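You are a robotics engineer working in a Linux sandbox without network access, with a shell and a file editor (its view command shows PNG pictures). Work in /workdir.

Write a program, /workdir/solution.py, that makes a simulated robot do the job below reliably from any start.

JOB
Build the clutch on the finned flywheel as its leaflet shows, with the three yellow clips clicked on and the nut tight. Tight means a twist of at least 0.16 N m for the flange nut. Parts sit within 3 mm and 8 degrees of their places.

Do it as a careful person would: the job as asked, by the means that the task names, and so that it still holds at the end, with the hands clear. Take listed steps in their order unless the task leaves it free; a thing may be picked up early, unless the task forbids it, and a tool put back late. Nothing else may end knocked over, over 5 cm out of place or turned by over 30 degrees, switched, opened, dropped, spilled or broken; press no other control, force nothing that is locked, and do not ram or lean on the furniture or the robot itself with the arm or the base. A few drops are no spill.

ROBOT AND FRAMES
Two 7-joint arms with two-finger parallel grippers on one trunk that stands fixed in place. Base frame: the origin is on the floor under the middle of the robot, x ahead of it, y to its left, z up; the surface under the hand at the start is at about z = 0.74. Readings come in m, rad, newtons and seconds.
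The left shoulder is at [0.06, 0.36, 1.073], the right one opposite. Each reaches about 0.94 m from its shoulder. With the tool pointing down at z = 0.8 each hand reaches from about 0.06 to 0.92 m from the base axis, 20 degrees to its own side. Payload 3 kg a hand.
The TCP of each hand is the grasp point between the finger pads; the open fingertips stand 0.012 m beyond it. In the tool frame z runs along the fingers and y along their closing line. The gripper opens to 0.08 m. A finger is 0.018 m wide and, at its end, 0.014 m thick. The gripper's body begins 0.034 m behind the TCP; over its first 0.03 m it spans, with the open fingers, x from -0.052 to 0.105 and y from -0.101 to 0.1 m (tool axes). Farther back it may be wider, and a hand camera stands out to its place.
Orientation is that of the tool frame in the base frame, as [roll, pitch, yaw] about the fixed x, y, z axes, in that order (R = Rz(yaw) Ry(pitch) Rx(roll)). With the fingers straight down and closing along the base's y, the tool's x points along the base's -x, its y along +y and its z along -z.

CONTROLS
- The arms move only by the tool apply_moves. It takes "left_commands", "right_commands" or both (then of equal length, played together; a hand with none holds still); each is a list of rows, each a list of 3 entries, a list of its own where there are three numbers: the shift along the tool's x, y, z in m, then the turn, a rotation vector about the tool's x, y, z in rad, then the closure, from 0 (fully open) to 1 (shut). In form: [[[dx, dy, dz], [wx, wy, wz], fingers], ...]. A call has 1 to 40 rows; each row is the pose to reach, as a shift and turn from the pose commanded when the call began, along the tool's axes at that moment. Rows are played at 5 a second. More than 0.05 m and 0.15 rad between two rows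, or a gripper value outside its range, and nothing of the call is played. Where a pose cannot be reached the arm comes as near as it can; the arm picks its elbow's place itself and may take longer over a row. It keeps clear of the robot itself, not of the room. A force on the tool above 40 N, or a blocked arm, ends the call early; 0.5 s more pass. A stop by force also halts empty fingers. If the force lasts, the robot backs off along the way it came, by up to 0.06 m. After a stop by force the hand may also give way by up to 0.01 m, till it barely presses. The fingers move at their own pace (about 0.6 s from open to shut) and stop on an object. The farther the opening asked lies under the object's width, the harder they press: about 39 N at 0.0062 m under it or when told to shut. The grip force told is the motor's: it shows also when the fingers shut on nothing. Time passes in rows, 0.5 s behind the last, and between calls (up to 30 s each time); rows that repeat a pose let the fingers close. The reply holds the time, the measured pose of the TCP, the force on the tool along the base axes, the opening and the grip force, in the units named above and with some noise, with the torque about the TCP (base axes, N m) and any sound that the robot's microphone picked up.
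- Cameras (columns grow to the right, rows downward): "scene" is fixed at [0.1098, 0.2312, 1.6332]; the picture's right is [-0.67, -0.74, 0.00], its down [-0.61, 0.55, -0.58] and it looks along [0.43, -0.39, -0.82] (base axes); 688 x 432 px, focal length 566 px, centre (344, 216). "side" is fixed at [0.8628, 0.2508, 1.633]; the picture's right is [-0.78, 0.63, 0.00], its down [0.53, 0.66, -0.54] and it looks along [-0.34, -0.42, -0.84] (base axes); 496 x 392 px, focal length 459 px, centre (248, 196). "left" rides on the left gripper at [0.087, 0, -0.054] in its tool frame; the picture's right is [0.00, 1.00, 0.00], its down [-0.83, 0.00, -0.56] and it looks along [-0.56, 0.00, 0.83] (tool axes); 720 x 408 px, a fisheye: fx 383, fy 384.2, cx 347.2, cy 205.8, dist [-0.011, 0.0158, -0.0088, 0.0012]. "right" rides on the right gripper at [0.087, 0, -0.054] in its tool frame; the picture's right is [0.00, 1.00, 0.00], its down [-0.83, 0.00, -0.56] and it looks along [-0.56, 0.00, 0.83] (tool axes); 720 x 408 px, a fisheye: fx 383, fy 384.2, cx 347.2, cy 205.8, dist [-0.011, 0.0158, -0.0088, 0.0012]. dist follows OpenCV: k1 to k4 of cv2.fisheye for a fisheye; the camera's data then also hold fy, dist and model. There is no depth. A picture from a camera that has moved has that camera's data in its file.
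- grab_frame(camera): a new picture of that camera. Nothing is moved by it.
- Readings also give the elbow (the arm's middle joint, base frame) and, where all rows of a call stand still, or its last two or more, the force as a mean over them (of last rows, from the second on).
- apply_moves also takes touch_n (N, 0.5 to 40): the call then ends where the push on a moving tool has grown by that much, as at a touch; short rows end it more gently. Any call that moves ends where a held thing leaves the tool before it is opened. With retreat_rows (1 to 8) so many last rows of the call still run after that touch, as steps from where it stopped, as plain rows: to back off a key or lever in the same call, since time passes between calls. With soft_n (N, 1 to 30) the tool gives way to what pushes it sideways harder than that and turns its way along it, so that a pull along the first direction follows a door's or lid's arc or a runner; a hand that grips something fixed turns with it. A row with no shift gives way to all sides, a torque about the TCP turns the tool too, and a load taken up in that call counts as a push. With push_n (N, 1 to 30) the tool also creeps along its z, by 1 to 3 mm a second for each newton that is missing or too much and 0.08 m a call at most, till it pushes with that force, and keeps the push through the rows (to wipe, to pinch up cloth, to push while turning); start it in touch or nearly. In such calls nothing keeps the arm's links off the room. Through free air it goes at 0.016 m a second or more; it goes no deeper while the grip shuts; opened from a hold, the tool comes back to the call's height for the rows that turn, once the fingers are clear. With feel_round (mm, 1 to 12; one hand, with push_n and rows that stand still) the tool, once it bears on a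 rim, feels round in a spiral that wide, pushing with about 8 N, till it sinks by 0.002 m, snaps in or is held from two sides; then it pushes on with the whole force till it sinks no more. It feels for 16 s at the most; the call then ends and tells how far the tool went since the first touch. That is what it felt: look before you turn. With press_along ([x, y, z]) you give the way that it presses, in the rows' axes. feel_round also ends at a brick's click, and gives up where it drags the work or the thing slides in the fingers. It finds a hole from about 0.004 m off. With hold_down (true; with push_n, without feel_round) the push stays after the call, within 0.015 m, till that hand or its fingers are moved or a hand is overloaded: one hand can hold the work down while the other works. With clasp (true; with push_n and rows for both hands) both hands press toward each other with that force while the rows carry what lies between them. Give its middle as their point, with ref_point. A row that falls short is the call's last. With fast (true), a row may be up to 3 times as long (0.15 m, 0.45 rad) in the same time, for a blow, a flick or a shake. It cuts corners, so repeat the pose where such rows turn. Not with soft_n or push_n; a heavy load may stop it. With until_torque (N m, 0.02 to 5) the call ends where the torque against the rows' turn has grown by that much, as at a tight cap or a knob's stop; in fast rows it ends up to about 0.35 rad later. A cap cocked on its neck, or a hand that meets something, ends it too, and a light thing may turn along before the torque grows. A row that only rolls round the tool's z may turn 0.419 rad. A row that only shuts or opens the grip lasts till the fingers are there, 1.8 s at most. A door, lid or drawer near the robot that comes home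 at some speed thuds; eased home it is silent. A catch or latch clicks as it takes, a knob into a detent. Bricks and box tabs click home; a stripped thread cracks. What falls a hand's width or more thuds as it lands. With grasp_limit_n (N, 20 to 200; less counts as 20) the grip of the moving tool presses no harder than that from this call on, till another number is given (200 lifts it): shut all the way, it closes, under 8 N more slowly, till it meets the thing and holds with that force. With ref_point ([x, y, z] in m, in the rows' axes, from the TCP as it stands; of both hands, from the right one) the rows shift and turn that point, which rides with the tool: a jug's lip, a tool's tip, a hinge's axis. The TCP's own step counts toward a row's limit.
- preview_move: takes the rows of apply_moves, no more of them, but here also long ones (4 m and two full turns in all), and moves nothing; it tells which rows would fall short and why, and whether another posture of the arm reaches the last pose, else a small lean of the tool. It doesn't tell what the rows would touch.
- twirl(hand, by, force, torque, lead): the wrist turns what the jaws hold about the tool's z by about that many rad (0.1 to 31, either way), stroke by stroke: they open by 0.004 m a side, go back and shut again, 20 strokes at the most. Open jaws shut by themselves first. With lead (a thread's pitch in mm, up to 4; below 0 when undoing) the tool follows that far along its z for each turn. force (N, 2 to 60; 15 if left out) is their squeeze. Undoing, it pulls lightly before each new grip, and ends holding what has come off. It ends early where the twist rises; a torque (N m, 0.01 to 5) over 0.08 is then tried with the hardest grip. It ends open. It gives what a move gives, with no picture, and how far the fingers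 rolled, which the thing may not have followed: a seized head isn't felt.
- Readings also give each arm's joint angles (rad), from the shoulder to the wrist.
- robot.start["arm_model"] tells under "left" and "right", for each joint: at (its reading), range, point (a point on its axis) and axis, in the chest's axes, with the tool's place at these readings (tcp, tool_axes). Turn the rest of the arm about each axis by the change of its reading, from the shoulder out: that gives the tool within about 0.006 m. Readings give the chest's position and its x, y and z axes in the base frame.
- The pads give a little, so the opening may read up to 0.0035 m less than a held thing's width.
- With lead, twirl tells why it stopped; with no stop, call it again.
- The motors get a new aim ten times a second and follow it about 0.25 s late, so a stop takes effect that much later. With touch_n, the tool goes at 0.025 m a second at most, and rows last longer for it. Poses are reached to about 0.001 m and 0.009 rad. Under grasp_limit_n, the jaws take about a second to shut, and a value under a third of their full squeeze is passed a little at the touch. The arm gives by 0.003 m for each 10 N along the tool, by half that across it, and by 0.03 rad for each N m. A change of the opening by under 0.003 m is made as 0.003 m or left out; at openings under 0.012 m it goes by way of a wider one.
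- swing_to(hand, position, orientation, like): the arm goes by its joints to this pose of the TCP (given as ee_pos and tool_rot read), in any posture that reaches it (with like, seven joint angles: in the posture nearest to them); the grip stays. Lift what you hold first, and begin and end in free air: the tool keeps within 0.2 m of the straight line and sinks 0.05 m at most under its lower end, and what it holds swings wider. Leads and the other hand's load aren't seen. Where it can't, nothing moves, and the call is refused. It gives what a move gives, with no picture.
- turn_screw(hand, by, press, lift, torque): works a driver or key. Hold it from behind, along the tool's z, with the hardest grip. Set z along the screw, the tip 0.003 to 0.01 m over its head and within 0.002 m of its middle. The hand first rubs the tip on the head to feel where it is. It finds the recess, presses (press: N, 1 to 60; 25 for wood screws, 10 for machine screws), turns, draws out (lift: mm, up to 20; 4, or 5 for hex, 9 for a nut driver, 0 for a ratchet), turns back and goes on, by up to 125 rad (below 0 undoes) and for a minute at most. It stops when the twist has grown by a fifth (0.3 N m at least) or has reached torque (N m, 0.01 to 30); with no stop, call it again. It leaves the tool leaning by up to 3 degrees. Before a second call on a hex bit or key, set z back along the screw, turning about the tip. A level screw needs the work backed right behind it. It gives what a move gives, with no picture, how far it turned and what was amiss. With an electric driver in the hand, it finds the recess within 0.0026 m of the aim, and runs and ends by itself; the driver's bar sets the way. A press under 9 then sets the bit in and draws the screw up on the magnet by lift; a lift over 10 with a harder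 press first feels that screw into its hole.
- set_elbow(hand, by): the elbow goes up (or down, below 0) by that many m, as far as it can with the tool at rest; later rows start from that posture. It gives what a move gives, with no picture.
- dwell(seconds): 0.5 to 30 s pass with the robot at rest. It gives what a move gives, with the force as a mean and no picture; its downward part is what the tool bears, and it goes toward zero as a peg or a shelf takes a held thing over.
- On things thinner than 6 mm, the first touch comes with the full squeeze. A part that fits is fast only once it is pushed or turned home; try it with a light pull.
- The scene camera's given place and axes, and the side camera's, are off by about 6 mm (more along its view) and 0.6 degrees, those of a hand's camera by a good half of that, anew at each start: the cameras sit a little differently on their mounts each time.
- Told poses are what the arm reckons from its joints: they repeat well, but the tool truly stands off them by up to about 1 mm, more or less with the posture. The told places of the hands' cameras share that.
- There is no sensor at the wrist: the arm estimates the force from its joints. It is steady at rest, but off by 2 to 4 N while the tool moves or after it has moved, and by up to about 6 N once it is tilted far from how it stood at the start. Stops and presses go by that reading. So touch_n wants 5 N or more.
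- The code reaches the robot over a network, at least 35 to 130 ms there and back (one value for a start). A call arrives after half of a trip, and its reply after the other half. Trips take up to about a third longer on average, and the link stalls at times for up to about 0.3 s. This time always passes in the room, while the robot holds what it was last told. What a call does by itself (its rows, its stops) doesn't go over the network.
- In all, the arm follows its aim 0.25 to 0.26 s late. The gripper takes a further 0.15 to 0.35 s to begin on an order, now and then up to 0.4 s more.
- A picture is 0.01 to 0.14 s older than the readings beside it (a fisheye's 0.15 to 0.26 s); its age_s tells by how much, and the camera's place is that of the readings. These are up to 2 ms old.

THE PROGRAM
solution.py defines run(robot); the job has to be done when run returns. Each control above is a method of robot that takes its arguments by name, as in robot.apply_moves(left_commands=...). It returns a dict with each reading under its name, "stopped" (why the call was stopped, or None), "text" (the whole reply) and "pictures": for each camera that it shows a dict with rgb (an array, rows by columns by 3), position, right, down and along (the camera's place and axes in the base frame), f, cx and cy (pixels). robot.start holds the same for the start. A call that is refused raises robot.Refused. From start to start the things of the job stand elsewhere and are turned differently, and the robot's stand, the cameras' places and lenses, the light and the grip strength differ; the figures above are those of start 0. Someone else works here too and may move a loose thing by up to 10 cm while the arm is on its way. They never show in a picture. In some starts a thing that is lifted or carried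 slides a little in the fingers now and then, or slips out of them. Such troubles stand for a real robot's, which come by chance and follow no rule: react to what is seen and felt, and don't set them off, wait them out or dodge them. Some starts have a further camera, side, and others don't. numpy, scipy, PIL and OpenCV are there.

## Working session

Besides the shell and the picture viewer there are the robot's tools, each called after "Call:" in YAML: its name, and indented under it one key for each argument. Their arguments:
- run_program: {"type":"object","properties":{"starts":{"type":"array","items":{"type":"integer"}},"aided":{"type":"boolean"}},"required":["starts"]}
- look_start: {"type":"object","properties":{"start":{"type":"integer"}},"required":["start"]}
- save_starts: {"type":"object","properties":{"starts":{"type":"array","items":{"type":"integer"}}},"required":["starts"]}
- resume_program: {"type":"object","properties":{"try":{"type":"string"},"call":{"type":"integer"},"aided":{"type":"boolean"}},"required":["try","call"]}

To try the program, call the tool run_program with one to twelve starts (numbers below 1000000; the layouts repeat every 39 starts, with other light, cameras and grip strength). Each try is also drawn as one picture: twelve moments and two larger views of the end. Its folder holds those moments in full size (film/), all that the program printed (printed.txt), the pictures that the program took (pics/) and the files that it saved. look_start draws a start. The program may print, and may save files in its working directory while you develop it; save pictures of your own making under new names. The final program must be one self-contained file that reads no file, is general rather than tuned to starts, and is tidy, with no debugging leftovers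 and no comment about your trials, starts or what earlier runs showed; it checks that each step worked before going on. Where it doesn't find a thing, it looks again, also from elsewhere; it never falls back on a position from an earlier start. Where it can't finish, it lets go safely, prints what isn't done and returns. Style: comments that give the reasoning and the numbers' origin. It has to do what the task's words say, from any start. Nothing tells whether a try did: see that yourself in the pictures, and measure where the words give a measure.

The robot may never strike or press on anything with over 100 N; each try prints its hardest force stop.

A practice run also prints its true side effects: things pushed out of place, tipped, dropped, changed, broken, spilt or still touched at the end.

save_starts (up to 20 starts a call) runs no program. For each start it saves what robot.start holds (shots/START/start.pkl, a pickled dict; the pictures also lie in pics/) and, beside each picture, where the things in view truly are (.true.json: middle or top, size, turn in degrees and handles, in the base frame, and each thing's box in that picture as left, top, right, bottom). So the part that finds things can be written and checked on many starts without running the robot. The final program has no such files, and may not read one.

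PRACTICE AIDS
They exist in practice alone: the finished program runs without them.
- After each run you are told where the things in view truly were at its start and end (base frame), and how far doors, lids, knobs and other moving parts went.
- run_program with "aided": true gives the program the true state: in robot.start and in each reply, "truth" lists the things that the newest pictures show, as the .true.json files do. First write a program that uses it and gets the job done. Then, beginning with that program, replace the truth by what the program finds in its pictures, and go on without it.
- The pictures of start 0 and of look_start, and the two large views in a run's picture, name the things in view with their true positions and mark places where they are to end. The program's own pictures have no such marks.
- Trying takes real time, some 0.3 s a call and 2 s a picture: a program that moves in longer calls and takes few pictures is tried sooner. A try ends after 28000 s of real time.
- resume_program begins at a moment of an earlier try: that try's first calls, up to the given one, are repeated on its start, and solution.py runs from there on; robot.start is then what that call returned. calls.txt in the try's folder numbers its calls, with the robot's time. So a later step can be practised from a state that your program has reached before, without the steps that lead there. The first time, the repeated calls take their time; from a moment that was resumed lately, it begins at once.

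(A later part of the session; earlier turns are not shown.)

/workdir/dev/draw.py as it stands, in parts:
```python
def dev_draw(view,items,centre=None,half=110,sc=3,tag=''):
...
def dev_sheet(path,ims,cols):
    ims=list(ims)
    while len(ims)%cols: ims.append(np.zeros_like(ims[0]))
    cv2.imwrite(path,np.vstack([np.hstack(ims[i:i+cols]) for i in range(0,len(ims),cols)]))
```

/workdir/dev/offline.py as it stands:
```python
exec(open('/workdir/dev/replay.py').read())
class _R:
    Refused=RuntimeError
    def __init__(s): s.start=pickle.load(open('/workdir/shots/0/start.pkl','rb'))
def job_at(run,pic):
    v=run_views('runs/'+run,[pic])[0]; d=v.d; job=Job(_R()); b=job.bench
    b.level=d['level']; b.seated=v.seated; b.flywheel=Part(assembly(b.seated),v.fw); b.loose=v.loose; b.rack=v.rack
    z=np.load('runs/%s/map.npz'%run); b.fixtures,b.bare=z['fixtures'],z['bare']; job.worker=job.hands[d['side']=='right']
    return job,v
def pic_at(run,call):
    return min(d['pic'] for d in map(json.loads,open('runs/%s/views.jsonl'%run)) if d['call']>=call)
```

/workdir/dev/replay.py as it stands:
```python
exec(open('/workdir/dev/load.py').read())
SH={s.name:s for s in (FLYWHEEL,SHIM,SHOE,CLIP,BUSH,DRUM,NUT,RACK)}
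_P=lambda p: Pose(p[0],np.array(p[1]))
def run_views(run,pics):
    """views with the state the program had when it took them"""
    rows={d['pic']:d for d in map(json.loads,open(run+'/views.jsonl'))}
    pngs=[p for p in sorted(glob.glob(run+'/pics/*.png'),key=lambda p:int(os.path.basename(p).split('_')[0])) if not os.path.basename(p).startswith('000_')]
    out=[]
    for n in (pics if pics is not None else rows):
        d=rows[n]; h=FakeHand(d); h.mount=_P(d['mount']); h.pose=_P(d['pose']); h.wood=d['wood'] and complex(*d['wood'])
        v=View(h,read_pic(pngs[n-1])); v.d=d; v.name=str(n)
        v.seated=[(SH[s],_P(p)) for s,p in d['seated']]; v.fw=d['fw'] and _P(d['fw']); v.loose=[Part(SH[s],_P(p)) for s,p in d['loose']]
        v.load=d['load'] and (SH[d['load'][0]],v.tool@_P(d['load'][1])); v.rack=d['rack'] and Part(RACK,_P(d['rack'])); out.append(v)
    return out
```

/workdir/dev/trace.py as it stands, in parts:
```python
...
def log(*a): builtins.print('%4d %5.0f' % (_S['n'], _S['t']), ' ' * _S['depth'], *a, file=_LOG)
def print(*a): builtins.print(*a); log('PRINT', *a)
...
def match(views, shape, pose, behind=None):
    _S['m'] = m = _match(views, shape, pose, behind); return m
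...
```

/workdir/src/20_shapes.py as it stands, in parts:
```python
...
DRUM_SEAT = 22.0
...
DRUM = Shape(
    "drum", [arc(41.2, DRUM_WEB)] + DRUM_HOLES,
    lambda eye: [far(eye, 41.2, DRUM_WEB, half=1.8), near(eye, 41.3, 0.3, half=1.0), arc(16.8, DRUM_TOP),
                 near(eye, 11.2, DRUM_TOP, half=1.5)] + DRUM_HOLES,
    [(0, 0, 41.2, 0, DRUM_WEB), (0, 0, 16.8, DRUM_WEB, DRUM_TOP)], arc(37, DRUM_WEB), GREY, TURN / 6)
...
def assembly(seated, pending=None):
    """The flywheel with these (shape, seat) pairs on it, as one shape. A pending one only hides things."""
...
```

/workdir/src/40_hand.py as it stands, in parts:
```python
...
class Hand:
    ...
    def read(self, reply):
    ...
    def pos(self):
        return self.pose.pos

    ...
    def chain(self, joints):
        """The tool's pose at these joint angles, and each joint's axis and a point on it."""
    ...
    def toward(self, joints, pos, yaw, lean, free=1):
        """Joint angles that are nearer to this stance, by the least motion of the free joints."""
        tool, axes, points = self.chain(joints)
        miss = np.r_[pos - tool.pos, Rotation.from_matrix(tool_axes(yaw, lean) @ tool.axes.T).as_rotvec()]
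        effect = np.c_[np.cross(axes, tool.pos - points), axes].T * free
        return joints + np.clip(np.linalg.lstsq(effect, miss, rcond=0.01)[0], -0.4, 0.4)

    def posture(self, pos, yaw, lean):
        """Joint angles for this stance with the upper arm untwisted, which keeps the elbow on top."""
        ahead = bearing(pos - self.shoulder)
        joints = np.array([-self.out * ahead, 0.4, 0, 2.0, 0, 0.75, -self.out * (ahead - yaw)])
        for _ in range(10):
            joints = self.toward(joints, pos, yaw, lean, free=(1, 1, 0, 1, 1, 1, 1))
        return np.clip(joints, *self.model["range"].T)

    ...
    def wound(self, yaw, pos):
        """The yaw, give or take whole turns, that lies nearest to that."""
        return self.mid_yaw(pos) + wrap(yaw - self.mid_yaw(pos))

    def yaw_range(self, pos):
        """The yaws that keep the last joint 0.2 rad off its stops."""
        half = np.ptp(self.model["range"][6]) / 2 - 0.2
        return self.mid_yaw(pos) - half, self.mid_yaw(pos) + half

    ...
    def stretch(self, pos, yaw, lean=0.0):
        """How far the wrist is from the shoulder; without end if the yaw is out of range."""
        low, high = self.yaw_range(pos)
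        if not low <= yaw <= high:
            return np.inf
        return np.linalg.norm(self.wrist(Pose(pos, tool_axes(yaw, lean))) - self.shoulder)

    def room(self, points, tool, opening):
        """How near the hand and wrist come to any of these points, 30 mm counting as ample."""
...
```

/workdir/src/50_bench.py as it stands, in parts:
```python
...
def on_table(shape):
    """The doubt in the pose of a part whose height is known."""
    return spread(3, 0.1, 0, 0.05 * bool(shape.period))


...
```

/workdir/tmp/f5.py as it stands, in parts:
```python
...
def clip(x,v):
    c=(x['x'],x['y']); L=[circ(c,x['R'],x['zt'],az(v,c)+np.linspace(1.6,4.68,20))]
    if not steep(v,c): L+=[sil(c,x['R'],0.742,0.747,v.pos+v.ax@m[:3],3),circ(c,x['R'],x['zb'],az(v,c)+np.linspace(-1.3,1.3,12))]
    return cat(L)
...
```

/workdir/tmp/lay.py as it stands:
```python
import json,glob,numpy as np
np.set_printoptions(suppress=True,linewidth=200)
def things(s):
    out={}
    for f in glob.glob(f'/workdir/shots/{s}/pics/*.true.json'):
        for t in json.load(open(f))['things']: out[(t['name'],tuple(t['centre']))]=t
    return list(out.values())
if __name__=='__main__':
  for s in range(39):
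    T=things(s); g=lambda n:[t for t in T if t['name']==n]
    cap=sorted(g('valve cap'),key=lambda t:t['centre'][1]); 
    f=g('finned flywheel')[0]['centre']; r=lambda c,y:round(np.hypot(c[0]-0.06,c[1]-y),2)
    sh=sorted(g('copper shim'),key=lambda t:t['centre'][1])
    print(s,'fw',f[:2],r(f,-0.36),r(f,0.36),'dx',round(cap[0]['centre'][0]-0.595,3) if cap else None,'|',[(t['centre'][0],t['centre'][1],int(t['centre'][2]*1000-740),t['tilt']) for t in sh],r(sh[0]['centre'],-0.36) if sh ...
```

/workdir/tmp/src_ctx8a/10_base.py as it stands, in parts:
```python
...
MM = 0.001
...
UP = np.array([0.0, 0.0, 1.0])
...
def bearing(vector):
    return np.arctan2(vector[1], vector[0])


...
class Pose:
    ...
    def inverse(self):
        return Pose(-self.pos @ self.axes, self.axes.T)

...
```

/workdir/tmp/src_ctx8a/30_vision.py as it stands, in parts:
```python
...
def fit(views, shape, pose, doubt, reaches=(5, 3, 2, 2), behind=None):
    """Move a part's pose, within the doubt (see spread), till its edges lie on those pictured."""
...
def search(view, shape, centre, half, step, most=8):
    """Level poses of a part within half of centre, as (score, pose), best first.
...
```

```bash
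cd /workdir && grep -h "heard" runs/03[3-9]*/log.txt | sed 's/.*heard/heard/' | cut -c1-40 | sort | uniq -c; sed -n 690,704p runs/039_start84/log.txt | sed 's/  */ /g' | cut -c1-170;  grep -n "survey ->\|locate ->.*flywheel\|PRINT\|fetch" runs/039_start89/log.txt | sed 's/  */ /g' | cut -c1-150 | head -24
cat > tmp/v.py <<'E'
exec(open('/workdir/dev/replay.py').read())
run=sys.argv[1]; pics=[int(x) for x in sys.argv[2:]]
vs=run_views('runs/'+run,pics)
dev_sheet('tmp/v.png',[dev_draw(v,[],sc=1,tag=v.name) for v in vs],2)
E
python3 tmp/v.py 039_start89 105 106 117 119
```

```text
      1 heard: snap', 'stopped in row 12 (right 
     25 heard: snap']
 594 725 load clip [-0.5 0.1 14.1] shift [ 0.1 0. -0.1] tilt 0.01 m1.00 
 594 725 measure_flywheel -> [ 565.5 -139.8 -0.1] y10.1 t0.00 m0.60
 594 725 line_up -> goal [ 548.8 -120.1 47.9] off [-0.2 -0. 10.1]
 595 729 . r [ 548.7 -121. 48.9] o12.8 F [0.0, -4.7, 2.7] Tz -0.05 e-200 {'touch_n': 5} ['stopped in row 11 (right hand): the force on the tool changed by as much as was 
 595 729 lower -> 1.0
 596 732 . r [ 549.2 -121.1 45.6] o12.6 F [-8.0, -9.1, 27.8] Tz 0.01 e-198 {'push_n': 27} 
 597 733 . r [ 549.1 -121.1 45.8] o12.6 F [-1.6, -5.9, 8.7] Tz 0.01 e-198 
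 598 736 . r [ 549.4 -120.9 45.6] o12.6 F [-8.0, -9.0, 29.8] Tz -0.03 e-199 {'push_n': 30} 
 599 737 . r [ 548.9 -121.1 45.8] o12.6 F [-1.0, -4.0, 8.5] Tz 0.01 e-200 
 600 739 . r [ 549. -121.3 45.9] o20.6 F [-0.5, -3.8, 3.4] Tz -0.02 e-200 
 601 740 . r [ 548.1 -120.8 94.4] o20.6 F [0.7, -1.4, 1.2] Tz 0.04 e-218 
 601 740 make_sure clip
 602 742 . r [ 575.7 -151.4 109.6] o20.6 F [-1.2, -2.5, 2.0] Tz -0.06 e-286 swing 
 604 743 look -> pic 152 yaw -0.87 lean -0.00 elbow [ 0.24 -0.29 1.34]
 604 743 measure_flywheel -> [ 566.4 -139.7 -0.4] y10.5 t0.00 m0.66
32: 40 40 survey -> fw [ 719. -230.1 0. ] y28.0 t0.00; drum [ 706. -466.]; bush [770. -90.]; shoe [ 590. -214.]; shoe [758. -26.]; shoe [542. -88.]; n
45: 50 59 locate -> True flywheel [ 719.1 -229.9 -0.1] y26.8 t0.00 m0.79 
255: 205 250 fetch shoe
585: 455 563 locate -> False flywheel [ 721.2 -228. 0.1] y26.8 t0.00 m0.06 
586: 455 563 PRINT Setback 1: the flywheel is not where it was.
618: 495 607 survey -> fw [ 584.6 -185.8 0. ] y26.0 t0.00; nut [ 656. -329.]
624: 499 614 locate -> False flywheel [ 584.6 -185.8 0. ] y26.0 t0.00 m0.26 
625: 499 614 PRINT Setback 2: the flywheel is not where it was.
657: 539 655 survey -> fw [ 584.5 -185.6 0. ] y32.0 t0.00; nut [ 656. -329.]
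663: 543 662 locate -> False flywheel [ 584.5 -185.6 0. ] y32.0 t0.00 m0.33 
664: 543 662 PRINT Setback 3: the flywheel is not where it was.
696: 583 704 survey -> fw [ 584.6 -185.2 0. ] y32.0 t0.00; nut [ 656. -329.]
702: 587 712 locate -> False flywheel [ 584.6 -185.2 0. ] y32.0 t0.00 m0.31 
703: 587 712 PRINT Setback 4: the flywheel is not where it was.
735: 627 754 survey -> fw [ 584.3 -185.3 0. ] y16.0 t0.00; nut [ 656. -329.]
741: 631 762 locate -> False flywheel [ 584.3 -185.3 0. ] y16.0 t0.00 m0.32 
742: 631 762 PRINT Setback 5: the flywheel is not where it was.
774: 671 804 survey -> fw [ 584.5 -185.7 0. ] y16.0 t0.00; nut [ 656. -329.]
780: 675 811 locate -> False flywheel [ 584.5 -185.7 0. ] y16.0 t0.00 m0.38 
781: 675 811 PRINT Setback 6: the flywheel is not where it was.
813: 715 853 survey -> fw [ 585.1 -185.6 0. ] y30.0 t0.00; nut [ 656. -329.]
819: 719 861 locate -> False flywheel [ 585.1 -185.6 0. ] y30.0 t0.00 m0.35 
820: 719 861 PRINT Setback 7: the flywheel is not where it was.
852: 759 903 survey -> fw [ 585.4 -185.4 0. ] y78.0 t0.00; nut [ 656. -329.]
```

View /workdir/tmp/v.png

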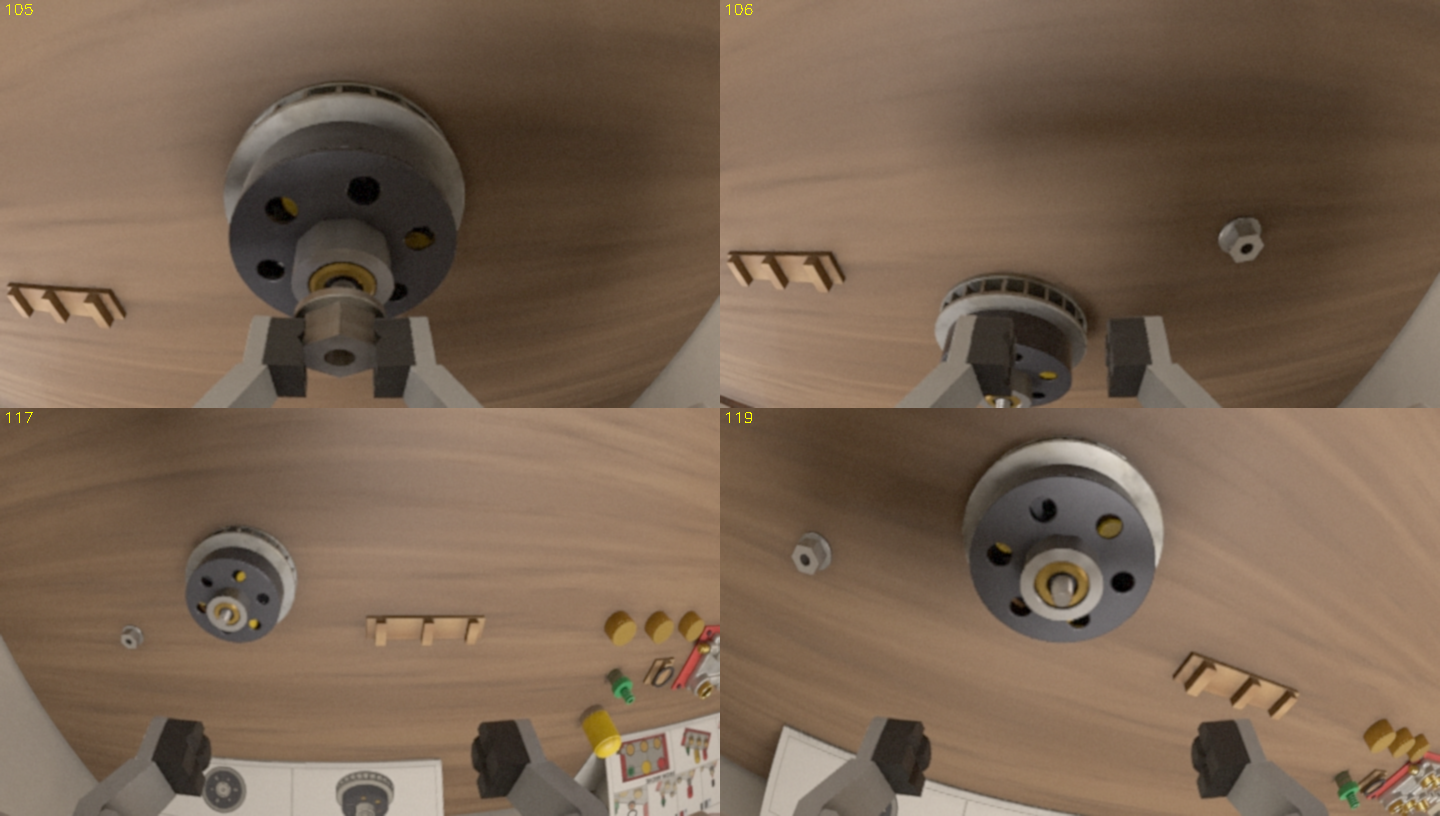

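```bash
cd /workdir && grep -n "Setback 1:" -B14 runs/039_start90/log.txt | sed 's/  */ /g' | cut -c1-190; echo; grep -n "passed its limit" -B3 -A2 runs/039_start9[02]/log.txt | sed 's/  */ /g' | cut -c17-230; echo; grep -n "Setback [23]:\|Given" -B7 runs/039_start90/log.txt | sed 's/  */ /g' | cut -c1-170
```

```text
377- 298 352 . r [ 702.8 -143.5 56.2] o12.7 F [-0.1, -0.4, -0.5] Tz 0.08 e-399 
378- 298 352 line_up -> goal [ 703.3 -143.1 47.8] off [-0.5 -0.4 8.4]
379- 299 354 . r [ 703.7 -143.1 49.4] o12.7 F [-0.2, -0.3, 3.5] Tz 0.15 e-397 {'touch_n': 5} ['stopped in row 9 (right hand): the force on the tool changed by as much as was asked; the comma
380- 299 354 lower -> 1.6
381- 300 357 . r [ 704.7 -142.7 45.6] o13.0 F [-4.5, -2.1, 27.0] Tz 0.22 e-396 {'push_n': 27} ['heard: snap']
382- 301 358 . r [ 704.7 -142.8 45.7] o13.0 F [1.8, 0.8, 11.1] Tz 0.21 e-396 
383- 302 361 . r [ 704.7 -142.8 45.8] o21.0 F [0.3, -0.3, 0.8] Tz 0.09 e-396 
384- 303 362 . r [ 703.6 -143.6 91.7] o21.0 F [-0.2, -0.7, 0.5] Tz -0.08 e-398 
385- 304 363 . r [ 704.8 -142.9 95.5] o21.0 F [0.4, -0.3, 0.3] Tz 0.01 e-399 
386- 304 363 make_sure clip
387- 305 365 . r [ 510.1 -159.6 109.9] o21.0 F [0.8, 1.4, -0.8] Tz 0.03 e-299 swing 
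388- 306 366 . r [ 664.9 -154.3 109.8] o21.0 F [-0.7, -0.4, 0.3] Tz 0.11 e-285 swing 
389- 308 367 look -> pic 75 yaw 3.42 lean 0.00 elbow [ 0.29 -0.28 1.3 ]
390- 308 367 locate -> False flywheel [ 679.2 -149.8 -0.5] y17.6 t0.00 m0.03 
391: 308 367 PRINT Setback 1: the flywheel is not where it was.

/log.txt-691- 552 660 . r [ 771.7 -450.6 57.4] o44.2 F [-0.5, 0.1, 1.0] Tz 0.0 e-394 
/log.txt-692- 553 661 . r [ 771.8 -450.2 38.6] o44.2 F [0.2, -0.5, 1.9] Tz 0.25 e-395 {'touch_n': 8} 
/log.txt-693- 554 664 . r [ 772.7 -450.4 35.9] o44.2 F [0.1, 0.3, 1.6] Tz 0.12 e-395 {'touch_n': 5} ['stopped in row 10 (right hand): the force on the tool changed by as much as was asked; the commanded pose now ']
/log.txt:694: 555 665 . r [ 772.8 -450.4 36. ] o42.8 F [0.5, -0.4, 0.5] Tz 0.11 e-395 ['stopped in row 1 (right hand): the force on the tool passed its limit at 40 N (the readings are from after the']
/log.txt-695- 555 665 PRINT Setback 2: the jaws closed to 42.8 mm on the drum.
/log.txt-696- 556 666 . r [ 772.8 -450.4 36. ] o50.8 F [0.6, -0.5, 0.6] Tz 0.13 e-395 

/log.txt-999- 821 1051 . r [ 556.3 -159.1 79.2] o30.5 F [-0.1, -0.3, 0.2] Tz -0.04 e-293 
/log.txt-1000- 822 1053 . r [ 557.2 -160. 79.1] o20.8 F [0.8, -2.3, 0.4] Tz 0.0 e-293 
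/log.txt-1001- 822 1053 pull_tight 0.075
/log.txt:1002: 823 1054 . r [ 556.9 -159.9 77.3] o19.2 F [-0.6, -1.1, 1.1] Tz 0.14 e-293 {'push_n': 15, 'until_torque': 0.3} ['stopped in row 3 (right hand): the force on the tool passed its limit at 40 N (the read
/log.txt-1003- 824 1057 . r [ 557.8 -159.1 77.5] o19.2 F [-4.6, -3.0, 15.2] Tz 0.27 e-289 {'push_n': 15} 
/log.txt-1004- 825 1058 . r [ 557.8 -159. 77.5] o19.0 F [-2.9, -2.4, 14.6] Tz 0.11 e-289 

/log.txt-390- 307 368 line_up -> goal [ 536.1 -289.9 48.4] off [-0.2 -0.3 9.1]
/log.txt-391- 308 372 . r [ 535.7 -290.1 49.8] o12.7 F [-0.1, 1.8, 0.0] Tz 0.15 e-339 {'touch_n': 5} ['stopped in row 10 (right hand): the force on the tool changed by as much as was asked; the commanded pose now '
/log.txt-392- 308 372 lower -> 1.4
/log.txt:393: 309 374 . r [ 536.4 -289.5 45.7] o12.7 F [-1.7, 2.1, 0.8] Tz 0.04 e-339 {'push_n': 27} ['heard: snap', 'stopped in row 12 (right hand): the force on the tool passed its limit at 41 N (the readings are
/log.txt-394- 310 376 . r [ 536.4 -289.5 45.7] o12.7 F [-0.9, 1.6, -0.6] Tz 0.02 e-339 
/log.txt-395- 311 377 . r [ 536.4 -289.5 45.8] o20.8 F [-0.2, 1.7, -0.6] Tz 0.02 e-339 

688- 548 657 . r [ 771.4 -451.3 96.1] o44.2 F [-0.8, -0.3, 0.6] Tz 0.02 e-394 
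689- 549 658 . r [ 772.4 -450.8 65.2] o44.2 F [-0.4, -0.7, 1.6] Tz 0.22 e-395 
690- 551 659 look -> pic 134 yaw -1.42 lean 0.00 elbow [ 0.35 -0.4 1.22]
691- 552 660 . r [ 771.7 -450.6 57.4] o44.2 F [-0.5, 0.1, 1.0] Tz 0.0 e-394 
692- 553 661 . r [ 771.8 -450.2 38.6] o44.2 F [0.2, -0.5, 1.9] Tz 0.25 e-395 {'touch_n': 8} 
693- 554 664 . r [ 772.7 -450.4 35.9] o44.2 F [0.1, 0.3, 1.6] Tz 0.12 e-395 {'touch_n': 5} ['stopped in row 10 (right hand): the force on the tool changed by as much as w
694- 555 665 . r [ 772.8 -450.4 36. ] o42.8 F [0.5, -0.4, 0.5] Tz 0.11 e-395 ['stopped in row 1 (right hand): the force on the tool passed its limit at 40 N (the readings
695: 555 665 PRINT Setback 2: the jaws closed to 42.8 mm on the drum.
--
886- 719 896 . r [ 555.7 -160.1 78.8] o30.5 F [0.2, -0.5, 1.8] Tz 0.16 e-192 
887- 720 899 . r [ 556.4 -160.6 78.6] o30.5 F [-0.9, 0.5, 1.8] Tz 0.09 e-297 
888- 722 900 look -> pic 170 yaw 3.21 lean -0.00 elbow [ 0.25 -0.3 1.33]
889- 722 900 measure_flywheel -> [ 556.8 -160.2 -0.1] y7.5 t0.00 m0.63
890- 722 900 find_on_seat -> nut [0. 0.3 1.5] y-0.0 t0.00 m0.66 
891- 723 902 . r [ 556.9 -159.7 80.3] o30.5 F [0.4, -0.6, -0.3] Tz 0.05 e-287 
892- 724 903 . r [ 556.9 -159.7 80.2] o21.0 F [0.4, -0.8, -0.3] Tz 0.04 e-287 
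893: 724 903 PRINT Setback 3: the jaws did not meet the nut's flats.
--
1002- 823 1054 . r [ 556.9 -159.9 77.3] o19.2 F [-0.6, -1.1, 1.1] Tz 0.14 e-293 {'push_n': 15, 'until_torque': 0.3} ['stopped in row 3 (right hand): the force on the tool
1003- 824 1057 . r [ 557.8 -159.1 77.5] o19.2 F [-4.6, -3.0, 15.2] Tz 0.27 e-289 {'push_n': 15} 
1004- 825 1058 . r [ 557.8 -159. 77.5] o19.0 F [-2.9, -2.4, 14.6] Tz 0.11 e-289 
1005- 826 1059 . r [ 557.8 -159. 77.5] o19.0 F [0.5, -0.7, 5.4] Tz 0.09 e-289 
1006- 826 1059 pull_tight -> False
1007- 827 1061 . r [ 557.8 -159. 77.5] o30.0 F [-0.7, -0.3, 1.2] Tz 0.07 e-289 
1008- 828 1062 . r [ 556.8 -159.7 94.1] o30.0 F [0.2, -0.6, 0.1] Tz -0.09 e-293 
1009: 828 1062 PRINT Given up, as the rows must be a list of 1 to 40 entries. Not done: 1 x nut.
```

```bash
cd /workdir && awk '$1>=690 && $1<=828' runs/039_start90/log.txt | grep "find_on_seat\|o2[01]\.\|o19\.\|o18\.\|pull_t\|lower\|PRINT" | sed 's/  */ /g' | cut -c1-120 | awk '!s[$0]++' | sed -n 1,60p
```

```text
 691 841 find_on_seat -> nut [-0. 0.2 4.7] y14.0 t0.00 m0.81 
 693 844 . r [ 554.1 -159.5 83.8] o18.5 F [0.6, -1.0, -0.4] Tz -0.02 e-283 
 694 847 . r [ 554.2 -159.4 83. ] o18.5 F [1.3, -1.1, 1.1] Tz 0.03 e-177 
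 698 852 find_on_seat -> nut [0. 0. 3.9] y16.4 t0.00 m0.83 
 700 855 . r [ 555.4 -160.2 83.1] o18.5 F [0.4, -0.4, 0.4] Tz -0.03 e-285 
 701 858 . r [ 555.7 -159.8 82.3] o18.5 F [1.0, 0.4, -0.1] Tz 0.24 e-176 
 705 864 find_on_seat -> nut [0.1 0.1 3.1] y16.8 t0.00 m0.88 
 707 866 . r [ 555.9 -160.9 81. ] o18.5 F [-0.2, -1.3, 0.6] Tz 0.13 e-284 
 708 870 . r [ 556.3 -160.7 80.3] o18.5 F [0.5, -0.3, 0.4] Tz 0.08 e-173 
 712 876 find_on_seat -> nut [-0.1 0. 2.2] y19.7 t0.00 m0.93 
 714 879 . r [ 556.2 -160. 81.2] o18.5 F [0.0, -0.7, 0.3] Tz 0.01 e-282 
 714 879 pull_tight 0.09
 715 890 . r [ 556.5 -159.6 79.9] o18.5 F [-4.5, -0.1, 13.7] Tz 0.09 e-197 {'push_n': 15, 'until_torque': 0.3} 
 716 893 . r [ 556.6 -159.7 79.7] o18.5 F [-2.1, 0.3, 13.2] Tz 0.1 e-191 {'push_n': 15} 
 717 893 . r [ 556.6 -159.7 79.7] o18.5 F [-0.6, -1.0, 13.7] Tz 0.07 e-192 
 718 894 . r [ 556.6 -159.7 79.7] o18.5 F [2.9, 0.3, 3.8] Tz 0.05 e-192 
 718 894 pull_tight -> False
 722 900 find_on_seat -> nut [0. 0.3 1.5] y-0.0 t0.00 m0.66 
 724 903 . r [ 556.9 -159.7 80.2] o21.0 F [0.4, -0.8, -0.3] Tz 0.04 e-287 
 724 903 PRINT Setback 3: the jaws did not meet the nut's flats.
 809 1026 find_on_seat -> nut [-0.1 0.4 1.6] y27.4 t0.01 m0.85 
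 812 1032 . r [ 556.8 -159.9 80.1] o18.5 F [-1.1, 0.0, 2.3] Tz 0.15 e-285 
 812 1032 pull_tight 0.15
 813 1039 . r [ 556.9 -159.7 79. ] o18.5 F [-4.1, -0.6, 14.9] Tz 0.12 e-198 {'push_n': 15, 'until_torque': 0.3} 
 814 1042 . r [ 557.1 -159.6 79. ] o18.5 F [-5.9, -0.6, 15.8] Tz 0.16 e-193 {'push_n': 15} 
 815 1043 . r [ 557.1 -159.6 79. ] o18.5 F [-6.1, -0.6, 16.0] Tz 0.03 e-194 
 816 1044 . r [ 557.1 -159.6 79. ] o18.5 F [-1.8, 1.0, 3.5] Tz 0.08 e-194 
 816 1044 pull_tight -> False
 820 1050 find_on_seat -> nut [-0.1 0.3 0.5] y14.1 t0.01 m0.65 
 822 1053 . r [ 557.2 -160. 79.1] o20.8 F [0.8, -2.3, 0.4] Tz 0.0 e-293 
 822 1053 pull_tight 0.075
 823 1054 . r [ 556.9 -159.9 77.3] o19.2 F [-0.6, -1.1, 1.1] Tz 0.14 e-293 {'push_n': 15, 'until_torque': 0.3} ['stopped
 824 1057 . r [ 557.8 -159.1 77.5] o19.2 F [-4.6, -3.0, 15.2] Tz 0.27 e-289 {'push_n': 15} 
 825 1058 . r [ 557.8 -159. 77.5] o19.0 F [-2.9, -2.4, 14.6] Tz 0.11 e-289 
 826 1059 . r [ 557.8 -159. 77.5] o19.0 F [0.5, -0.7, 5.4] Tz 0.09 e-289 
 826 1059 pull_tight -> False
 828 1062 PRINT Given up, as the rows must be a list of 1 to 40 entries. Not done: 1 x nut.
```

```bash
cd /workdir && sed -n 362,378p runs/039_start90/log.txt | sed 's/  */ /g' | cut -c1-130; cat > tmp/sw.py <<'E'
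exec(open('/workdir/dev/offline.py').read())
def ik(h,j,pos,yaw,lean,free,n=8):
    for _ in range(n): j=h.toward(j,pos,yaw,lean,free)
    return j
for run,pic,p0,e0,end,yaw1 in (('039_start90',74,(704.8,-142.9,95.5),-0.399,(664.9,-154.3,110),3.42),('039_start89',105,(726.4,-229.6,97.1),-0.197,(708.5,-228.8,110),3.07)):
    job,v=job_at(run,pic); h=job.worker; y0=bearing(v.tool.axes[:,1])-np.pi/2
    p0=np.array(p0)/1000+[0,0,0.74]; y0=h.wound(y0,p0)-(4.19 if '89' in run else 0)
    j=h.posture(p0,y0,0); c=[]
    for t in np.linspace(-1,1,41):
        jj=j.copy(); jj[2]=t; jj=ik(h,jj,p0,y0,0,(1,1,0,1,1,1,1)); c.append((abs(h.chain(jj)[2][3,1]-e0),t,jj))
    h.joints=min(c,key=lambda x:x[0])[2]; h.pose=h.chain(h.joints)[0]; h.yaw=y0; h.opening=0.021
    print(run,'yaw0',y0,h.joints)
    end=(np.array(end)/1000+[0,0,0.74],yaw1,0.0)
    hub=np.append(h.shoulder[:2]+(0.45,-0.2*h.out),0.85)
    routes=[[end]]+[[(at,np.clip(yaw,*h.yaw_range(at)),0.0) for yaw in (h.yaw,end[1])]+[end] for at in (h.pos,end[0],hub)]
    for r in routes:
        P=[h.joints]+[h.posture(*s) for s in r]
        print([ (round(min(h.chain(j)[0].pos[2]-0.74 for j in np.linspace(*leg,20))*1000), round(1000*min(h.room(job.bench.fixtures,h.chain(j)[0],0.02) for j in np.linspace(*leg,20)))) for leg in zip(P,P[1:])],[round(h.stretch(*s),3) for s in r])
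E
python3 tmp/sw.py
```

```text
 286 343 . r [ 703.1 -142.3 56.7] o12.7 F [-0.6, -0.1, 0.6] Tz 0.01 e-396 
 288 344 look -> pic 72 yaw 3.42 lean 0.00 elbow [ 0.36 -0.4 1.2 ]
 288 344 load clip [ 0.2 -0.1 14.2] shift [ 0.1 -0. -0.1] tilt 0.01 m0.94 
 288 344 measure_flywheel -> [ 679.1 -149.6 -0.4] y15.8 t0.00 m0.83
 289 345 . r [ 703.5 -143.3 56.2] o12.7 F [0.2, -0.8, -0.1] Tz 0.15 e-399 
 290 346 . r [ 702.6 -142.2 56. ] o12.7 F [-0.2, -1.1, 0.0] Tz 0.09 e-397 
 292 347 look -> pic 73 yaw 3.42 lean 0.00 elbow [ 0.36 -0.4 1.2 ]
 292 347 load clip [ 0.2 0. 14.2] shift [0. 0.1 0. ] tilt 0.01 m1.00 
 292 347 measure_flywheel -> [ 679. -149.4 -0.2] y15.5 t0.00 m0.85
 293 348 . r [ 703.7 -143.3 57.1] o12.7 F [0.5, -0.9, 0.1] Tz 0.11 e-399 
 294 349 . r [ 703.6 -142.7 56.2] o12.7 F [0.5, -0.8, 0.0] Tz 0.15 e-396 
 296 350 look -> pic 74 yaw 3.42 lean 0.00 elbow [ 0.36 -0.4 1.2 ]
 296 350 load clip [ 0.3 -0.1 14.1] shift [ 0.1 -0.2 -0.1] tilt 0.01 m0.94 
 296 350 measure_flywheel -> [ 679.2 -149.7 -0.1] y15.5 t0.00 m0.82
 297 351 . r [ 703.4 -142.7 56.1] o12.7 F [0.3, -1.1, -0.6] Tz 0.1 e-396 
 298 352 . r [ 702.8 -143.5 56.2] o12.7 F [-0.1, -0.4, -0.5] Tz 0.08 e-399 
 298 352 line_up -> goal [ 703.3 -143.1 47.8] off [-0.5 -0.4 8.4]
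039_start90 yaw0 3.4176206170327665 [-0.3321  0.914   0.8     1.6302 -0.7779  0.9435 -2.6642]
[(66, 30)] [np.float64(0.551)]
[(59, 30), (96, 30), (96, 30)] [np.float64(0.593), np.float64(0.593), np.float64(0.551)]
[(66, 30), (110, 30), (110, 30)] [np.float64(0.551), np.float64(0.551), np.float64(0.551)]
[(69, 30), (110, 30), (110, 30)] [np.float64(0.405), np.float64(0.405), np.float64(0.551)]
039_start89 yaw0 -1.118414531743511 [ 0.8172  0.878  -0.75    1.6431  0.7214  0.9176  0.9079]
[(72, 30)] [np.float64(0.574)]
[(66, 30), (97, 30), (97, 30)] [np.float64(0.591), np.float64(0.591), np.float64(0.574)]
[(72, 30), (110, 30), (110, 30)] [np.float64(0.574), np.float64(0.574), np.float64(0.574)]
[(74, 30), (110, 30), (110, 30)] [np.float64(0.405), np.float64(0.405), np.float64(0.574)]
```

```bash
cd /workdir && python3 - <<'E'
import sys; sys.path.insert(0,'tmp')
from lay import *
J=('flywheel','shim','shoe','bush','drum','clip','nut')
for s in range(39):
    T=[t for t in things(s) if any(j in t['name'] for j in J)]
    o=[(t['name'].split()[-1],t['centre'][:2]) for t in T if t['centre'][1]<-0.49 or t['centre'][0]>0.86 or t['centre'][0]<0.41 or t['centre'][1]>0.17]
    if o: print(s,len(T),o)
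E
cat > tmp/n.py <<'E'
exec(open('/workdir/dev/replay.py').read())
ims=[]
for run,pics in (('039_start90',(168,169,170)),):
  for v in run_views('runs/'+run,pics):
    ims.append(dev_draw(v,[],centre=v.fw.pos+[0,0,0.07],half=75,sc=3,tag=v.name))
dev_sheet('tmp/v.png',ims,3)
E
python3 tmp/n.py
```

```text
1 13 [('shoe', [0.747, 0.216]), ('shoe', [0.512, 0.212])]
5 13 [('shoe', [0.772, 0.186])]
9 13 [('shoe', [0.714, 0.198])]
10 13 [('clip', [0.669, -0.561])]
13 13 [('shoe', [0.747, 0.195])]
15 13 [('shoe', [0.564, 0.212])]
16 13 [('drum', [0.873, -0.415])]
18 13 [('shoe', [0.866, -0.159]), ('shoe', [0.861, 0.09])]
19 13 [('flywheel', [0.751, 0.176])]
21 13 [('shoe', [0.653, 0.178]), ('nut', [0.896, -0.376])]
24 13 [('bush', [0.873, -0.12])]
26 13 [('shoe', [0.71, 0.186])]
27 13 [('bush', [0.863, -0.142])]
29 13 [('bush', [0.407, -0.32])]
30 13 [('shoe', [0.645, 0.181])]
32 13 [('shoe', [0.687, 0.201])]
35 13 [('bush', [0.87, -0.192]), ('drum', [0.847, -0.496]), ('nut', [0.891, -0.113])]
36 13 [('clip', [0.878, -0.267])]
38 13 [('shoe', [0.636, 0.216]), ('drum', [0.382, -0.236])]
```

View /workdir/tmp/v.png

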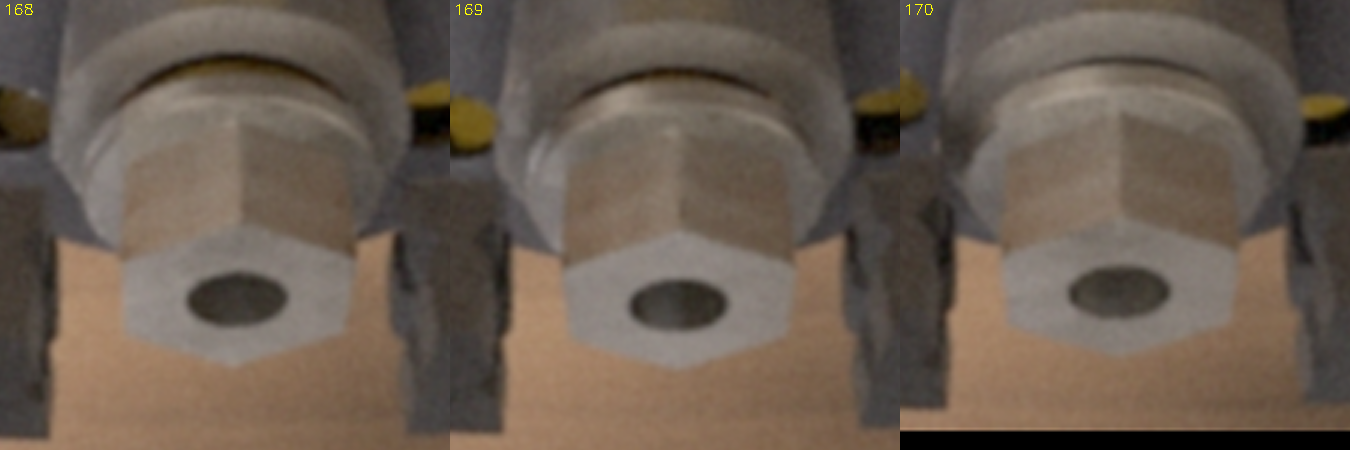

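```bash
cd /workdir && for f in runs/03[2349]_*/log.txt; do grep -q "make_sure nut" $f && echo $f $(grep -A200 "mount ======== nut" $f | grep "line_up ->\|lower ->\|load nut" | tail -3 | sed 's/.*load nut \(\[[^]]*\]\).*tilt \([0-9.]*\).*/held \1 t\2/; s/.*off/off/; s/.*lower ->/lower/') $(grep "find_on_seat -> nut" $f | sed 's/.*nut \[[^]]* \([^] ]*\) *\].*/\1/' | cut -c1-5| head -12); done | sed 's/  */ /g'
```

```text
runs/032_start44/log.txt held [ 0.2 -0. 16. ] t0 off [ 0.1 -0.3 13.2] lower 8.0 7.4 5.3 4.4 3.6 2.6 0.1
runs/034_start39/log.txt held [ 0.6 -0.1 16.1] t0 off [ 0.1 -0. 14.3] lower 8.1 7.5 6.2 5.3 4.4 3.6 2.8 1.9 1.2 0.3
runs/034_start46/log.txt held [ 1.2 -0. 16.7] t0 off [-0.3 0.1 12.9] lower 7.9 7.6 6.5 5.6 4.7 3.2 2.4 1.5 0.6
runs/034_start48/log.txt held [ 1.2 -0.1 16.4] t0 off [ 0. -0.2 15.6] lower 8.1 7.6 6.4 5.6 4.8 3.9 3.1 2.2 1.5 0.5
runs/039_start84/log.txt held [-0.2 0. 16.3] t0.02 off [ 0.1 0.1 13. ] lower 8.0 7.8 6.5 5.6 4.9 3.2 2.6 1.6 0.6
runs/039_start86/log.txt held [ 0.2 0. 15.7] t0.00 off [ 0.1 -0.1 12.8] lower 7.7 7.9 6.6 5.7 4.9 4.1 3.2 2.5 1.7
runs/039_start89/log.txt held [-3.1 -0.2 18.5] t0.02 off [ 0.5 0.7 13.7] lower 9.0
runs/039_start90/log.txt held [ 0.3 -0.1 16.9] t0.01 off [ 0. -0.4 12.6] lower 7.8 7.6 6.5 5.5 4.7 3.9 3.1 2.2 1.5 1.6 0.5
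runs/039_start92/log.txt held [-0.2 0.1 16.3] t0.01 off [ 0. -0.1 12.9] lower 7.5 7.2 5.9 4.7 3.9 3.1 2.3 1.5 0.6 0.4 0.2
```

```bash
cd /workdir && cat > tmp/l.py <<'E'
exec(open('/workdir/dev/offline.py').read())
import re
L=open('runs/039_start89/log.txt').read().split('\n')
pics=[int(re.search(r'pic (\d+)',L[i-1]).group(1)) for i,l in enumerate(L) if 'locate -> False fly' in l][1:5]
for p in pics:
    v=run_views('runs/039_start89',[p])[0]; seat=[s for sh,s in v.seated if sh is DRUM][0]
    sh=assembly(v.seated); fw=v.fw
    r=search(v,sh,fw.pos,0.015,0.7*MM,2); print(p,[(round(s,2),(q.pos*1000).round(1)) for s,q in r])
    r=search(v,DRUM,fw.pos+DRUM_SEAT*MM*UP,0.015,0.7*MM,2); print('  drum',[(round(s,2),(q.pos*1000).round(1),round(q.yaw,2)) for s,q in r])
    q=r[0][1]@seat.inverse(); q=fit([v],sh,q,on_table(sh)); print('  ',q.pos*1000,match([v],sh,q))
dev_sheet('tmp/v.png',[dev_draw(v,[(sh,q)],centre=q.pos+[0,0,0.03],half=115,sc=3)],1)
E
python3 tmp/l.py
```

```text
119 [(np.float64(0.66), array([ 597.9, -179.5,  740. ]))]
  drum [(np.float64(0.82), array([ 588.8, -184.4,  762. ]), np.float64(0.65))]
   [ 588.1311 -184.1759  740.2903] 0.8070588235294117
132 [(np.float64(0.65), array([ 598.5, -181.4,  740. ]))]
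  drum [(np.float64(0.82), array([ 588.7, -184.2,  762. ]), np.float64(0.65))]
   [ 588.2294 -184.2657  740.3019] 0.8047058823529412
145 [(np.float64(0.67), array([ 598.6, -181. ,  740. ]))]
  drum [(np.float64(0.82), array([ 588.8, -184.5,  762. ]), np.float64(0.65))]
   [ 588.3953 -184.3685  740.2692] 0.8047058823529412
158 [(np.float64(0.66), array([ 599. , -181.1,  740. ]))]
  drum [(np.float64(0.81), array([ 588.5, -183.9,  762. ]), np.float64(0.7))]
   [ 588.2185 -184.0477  740.2961] 0.7676056338028169
```

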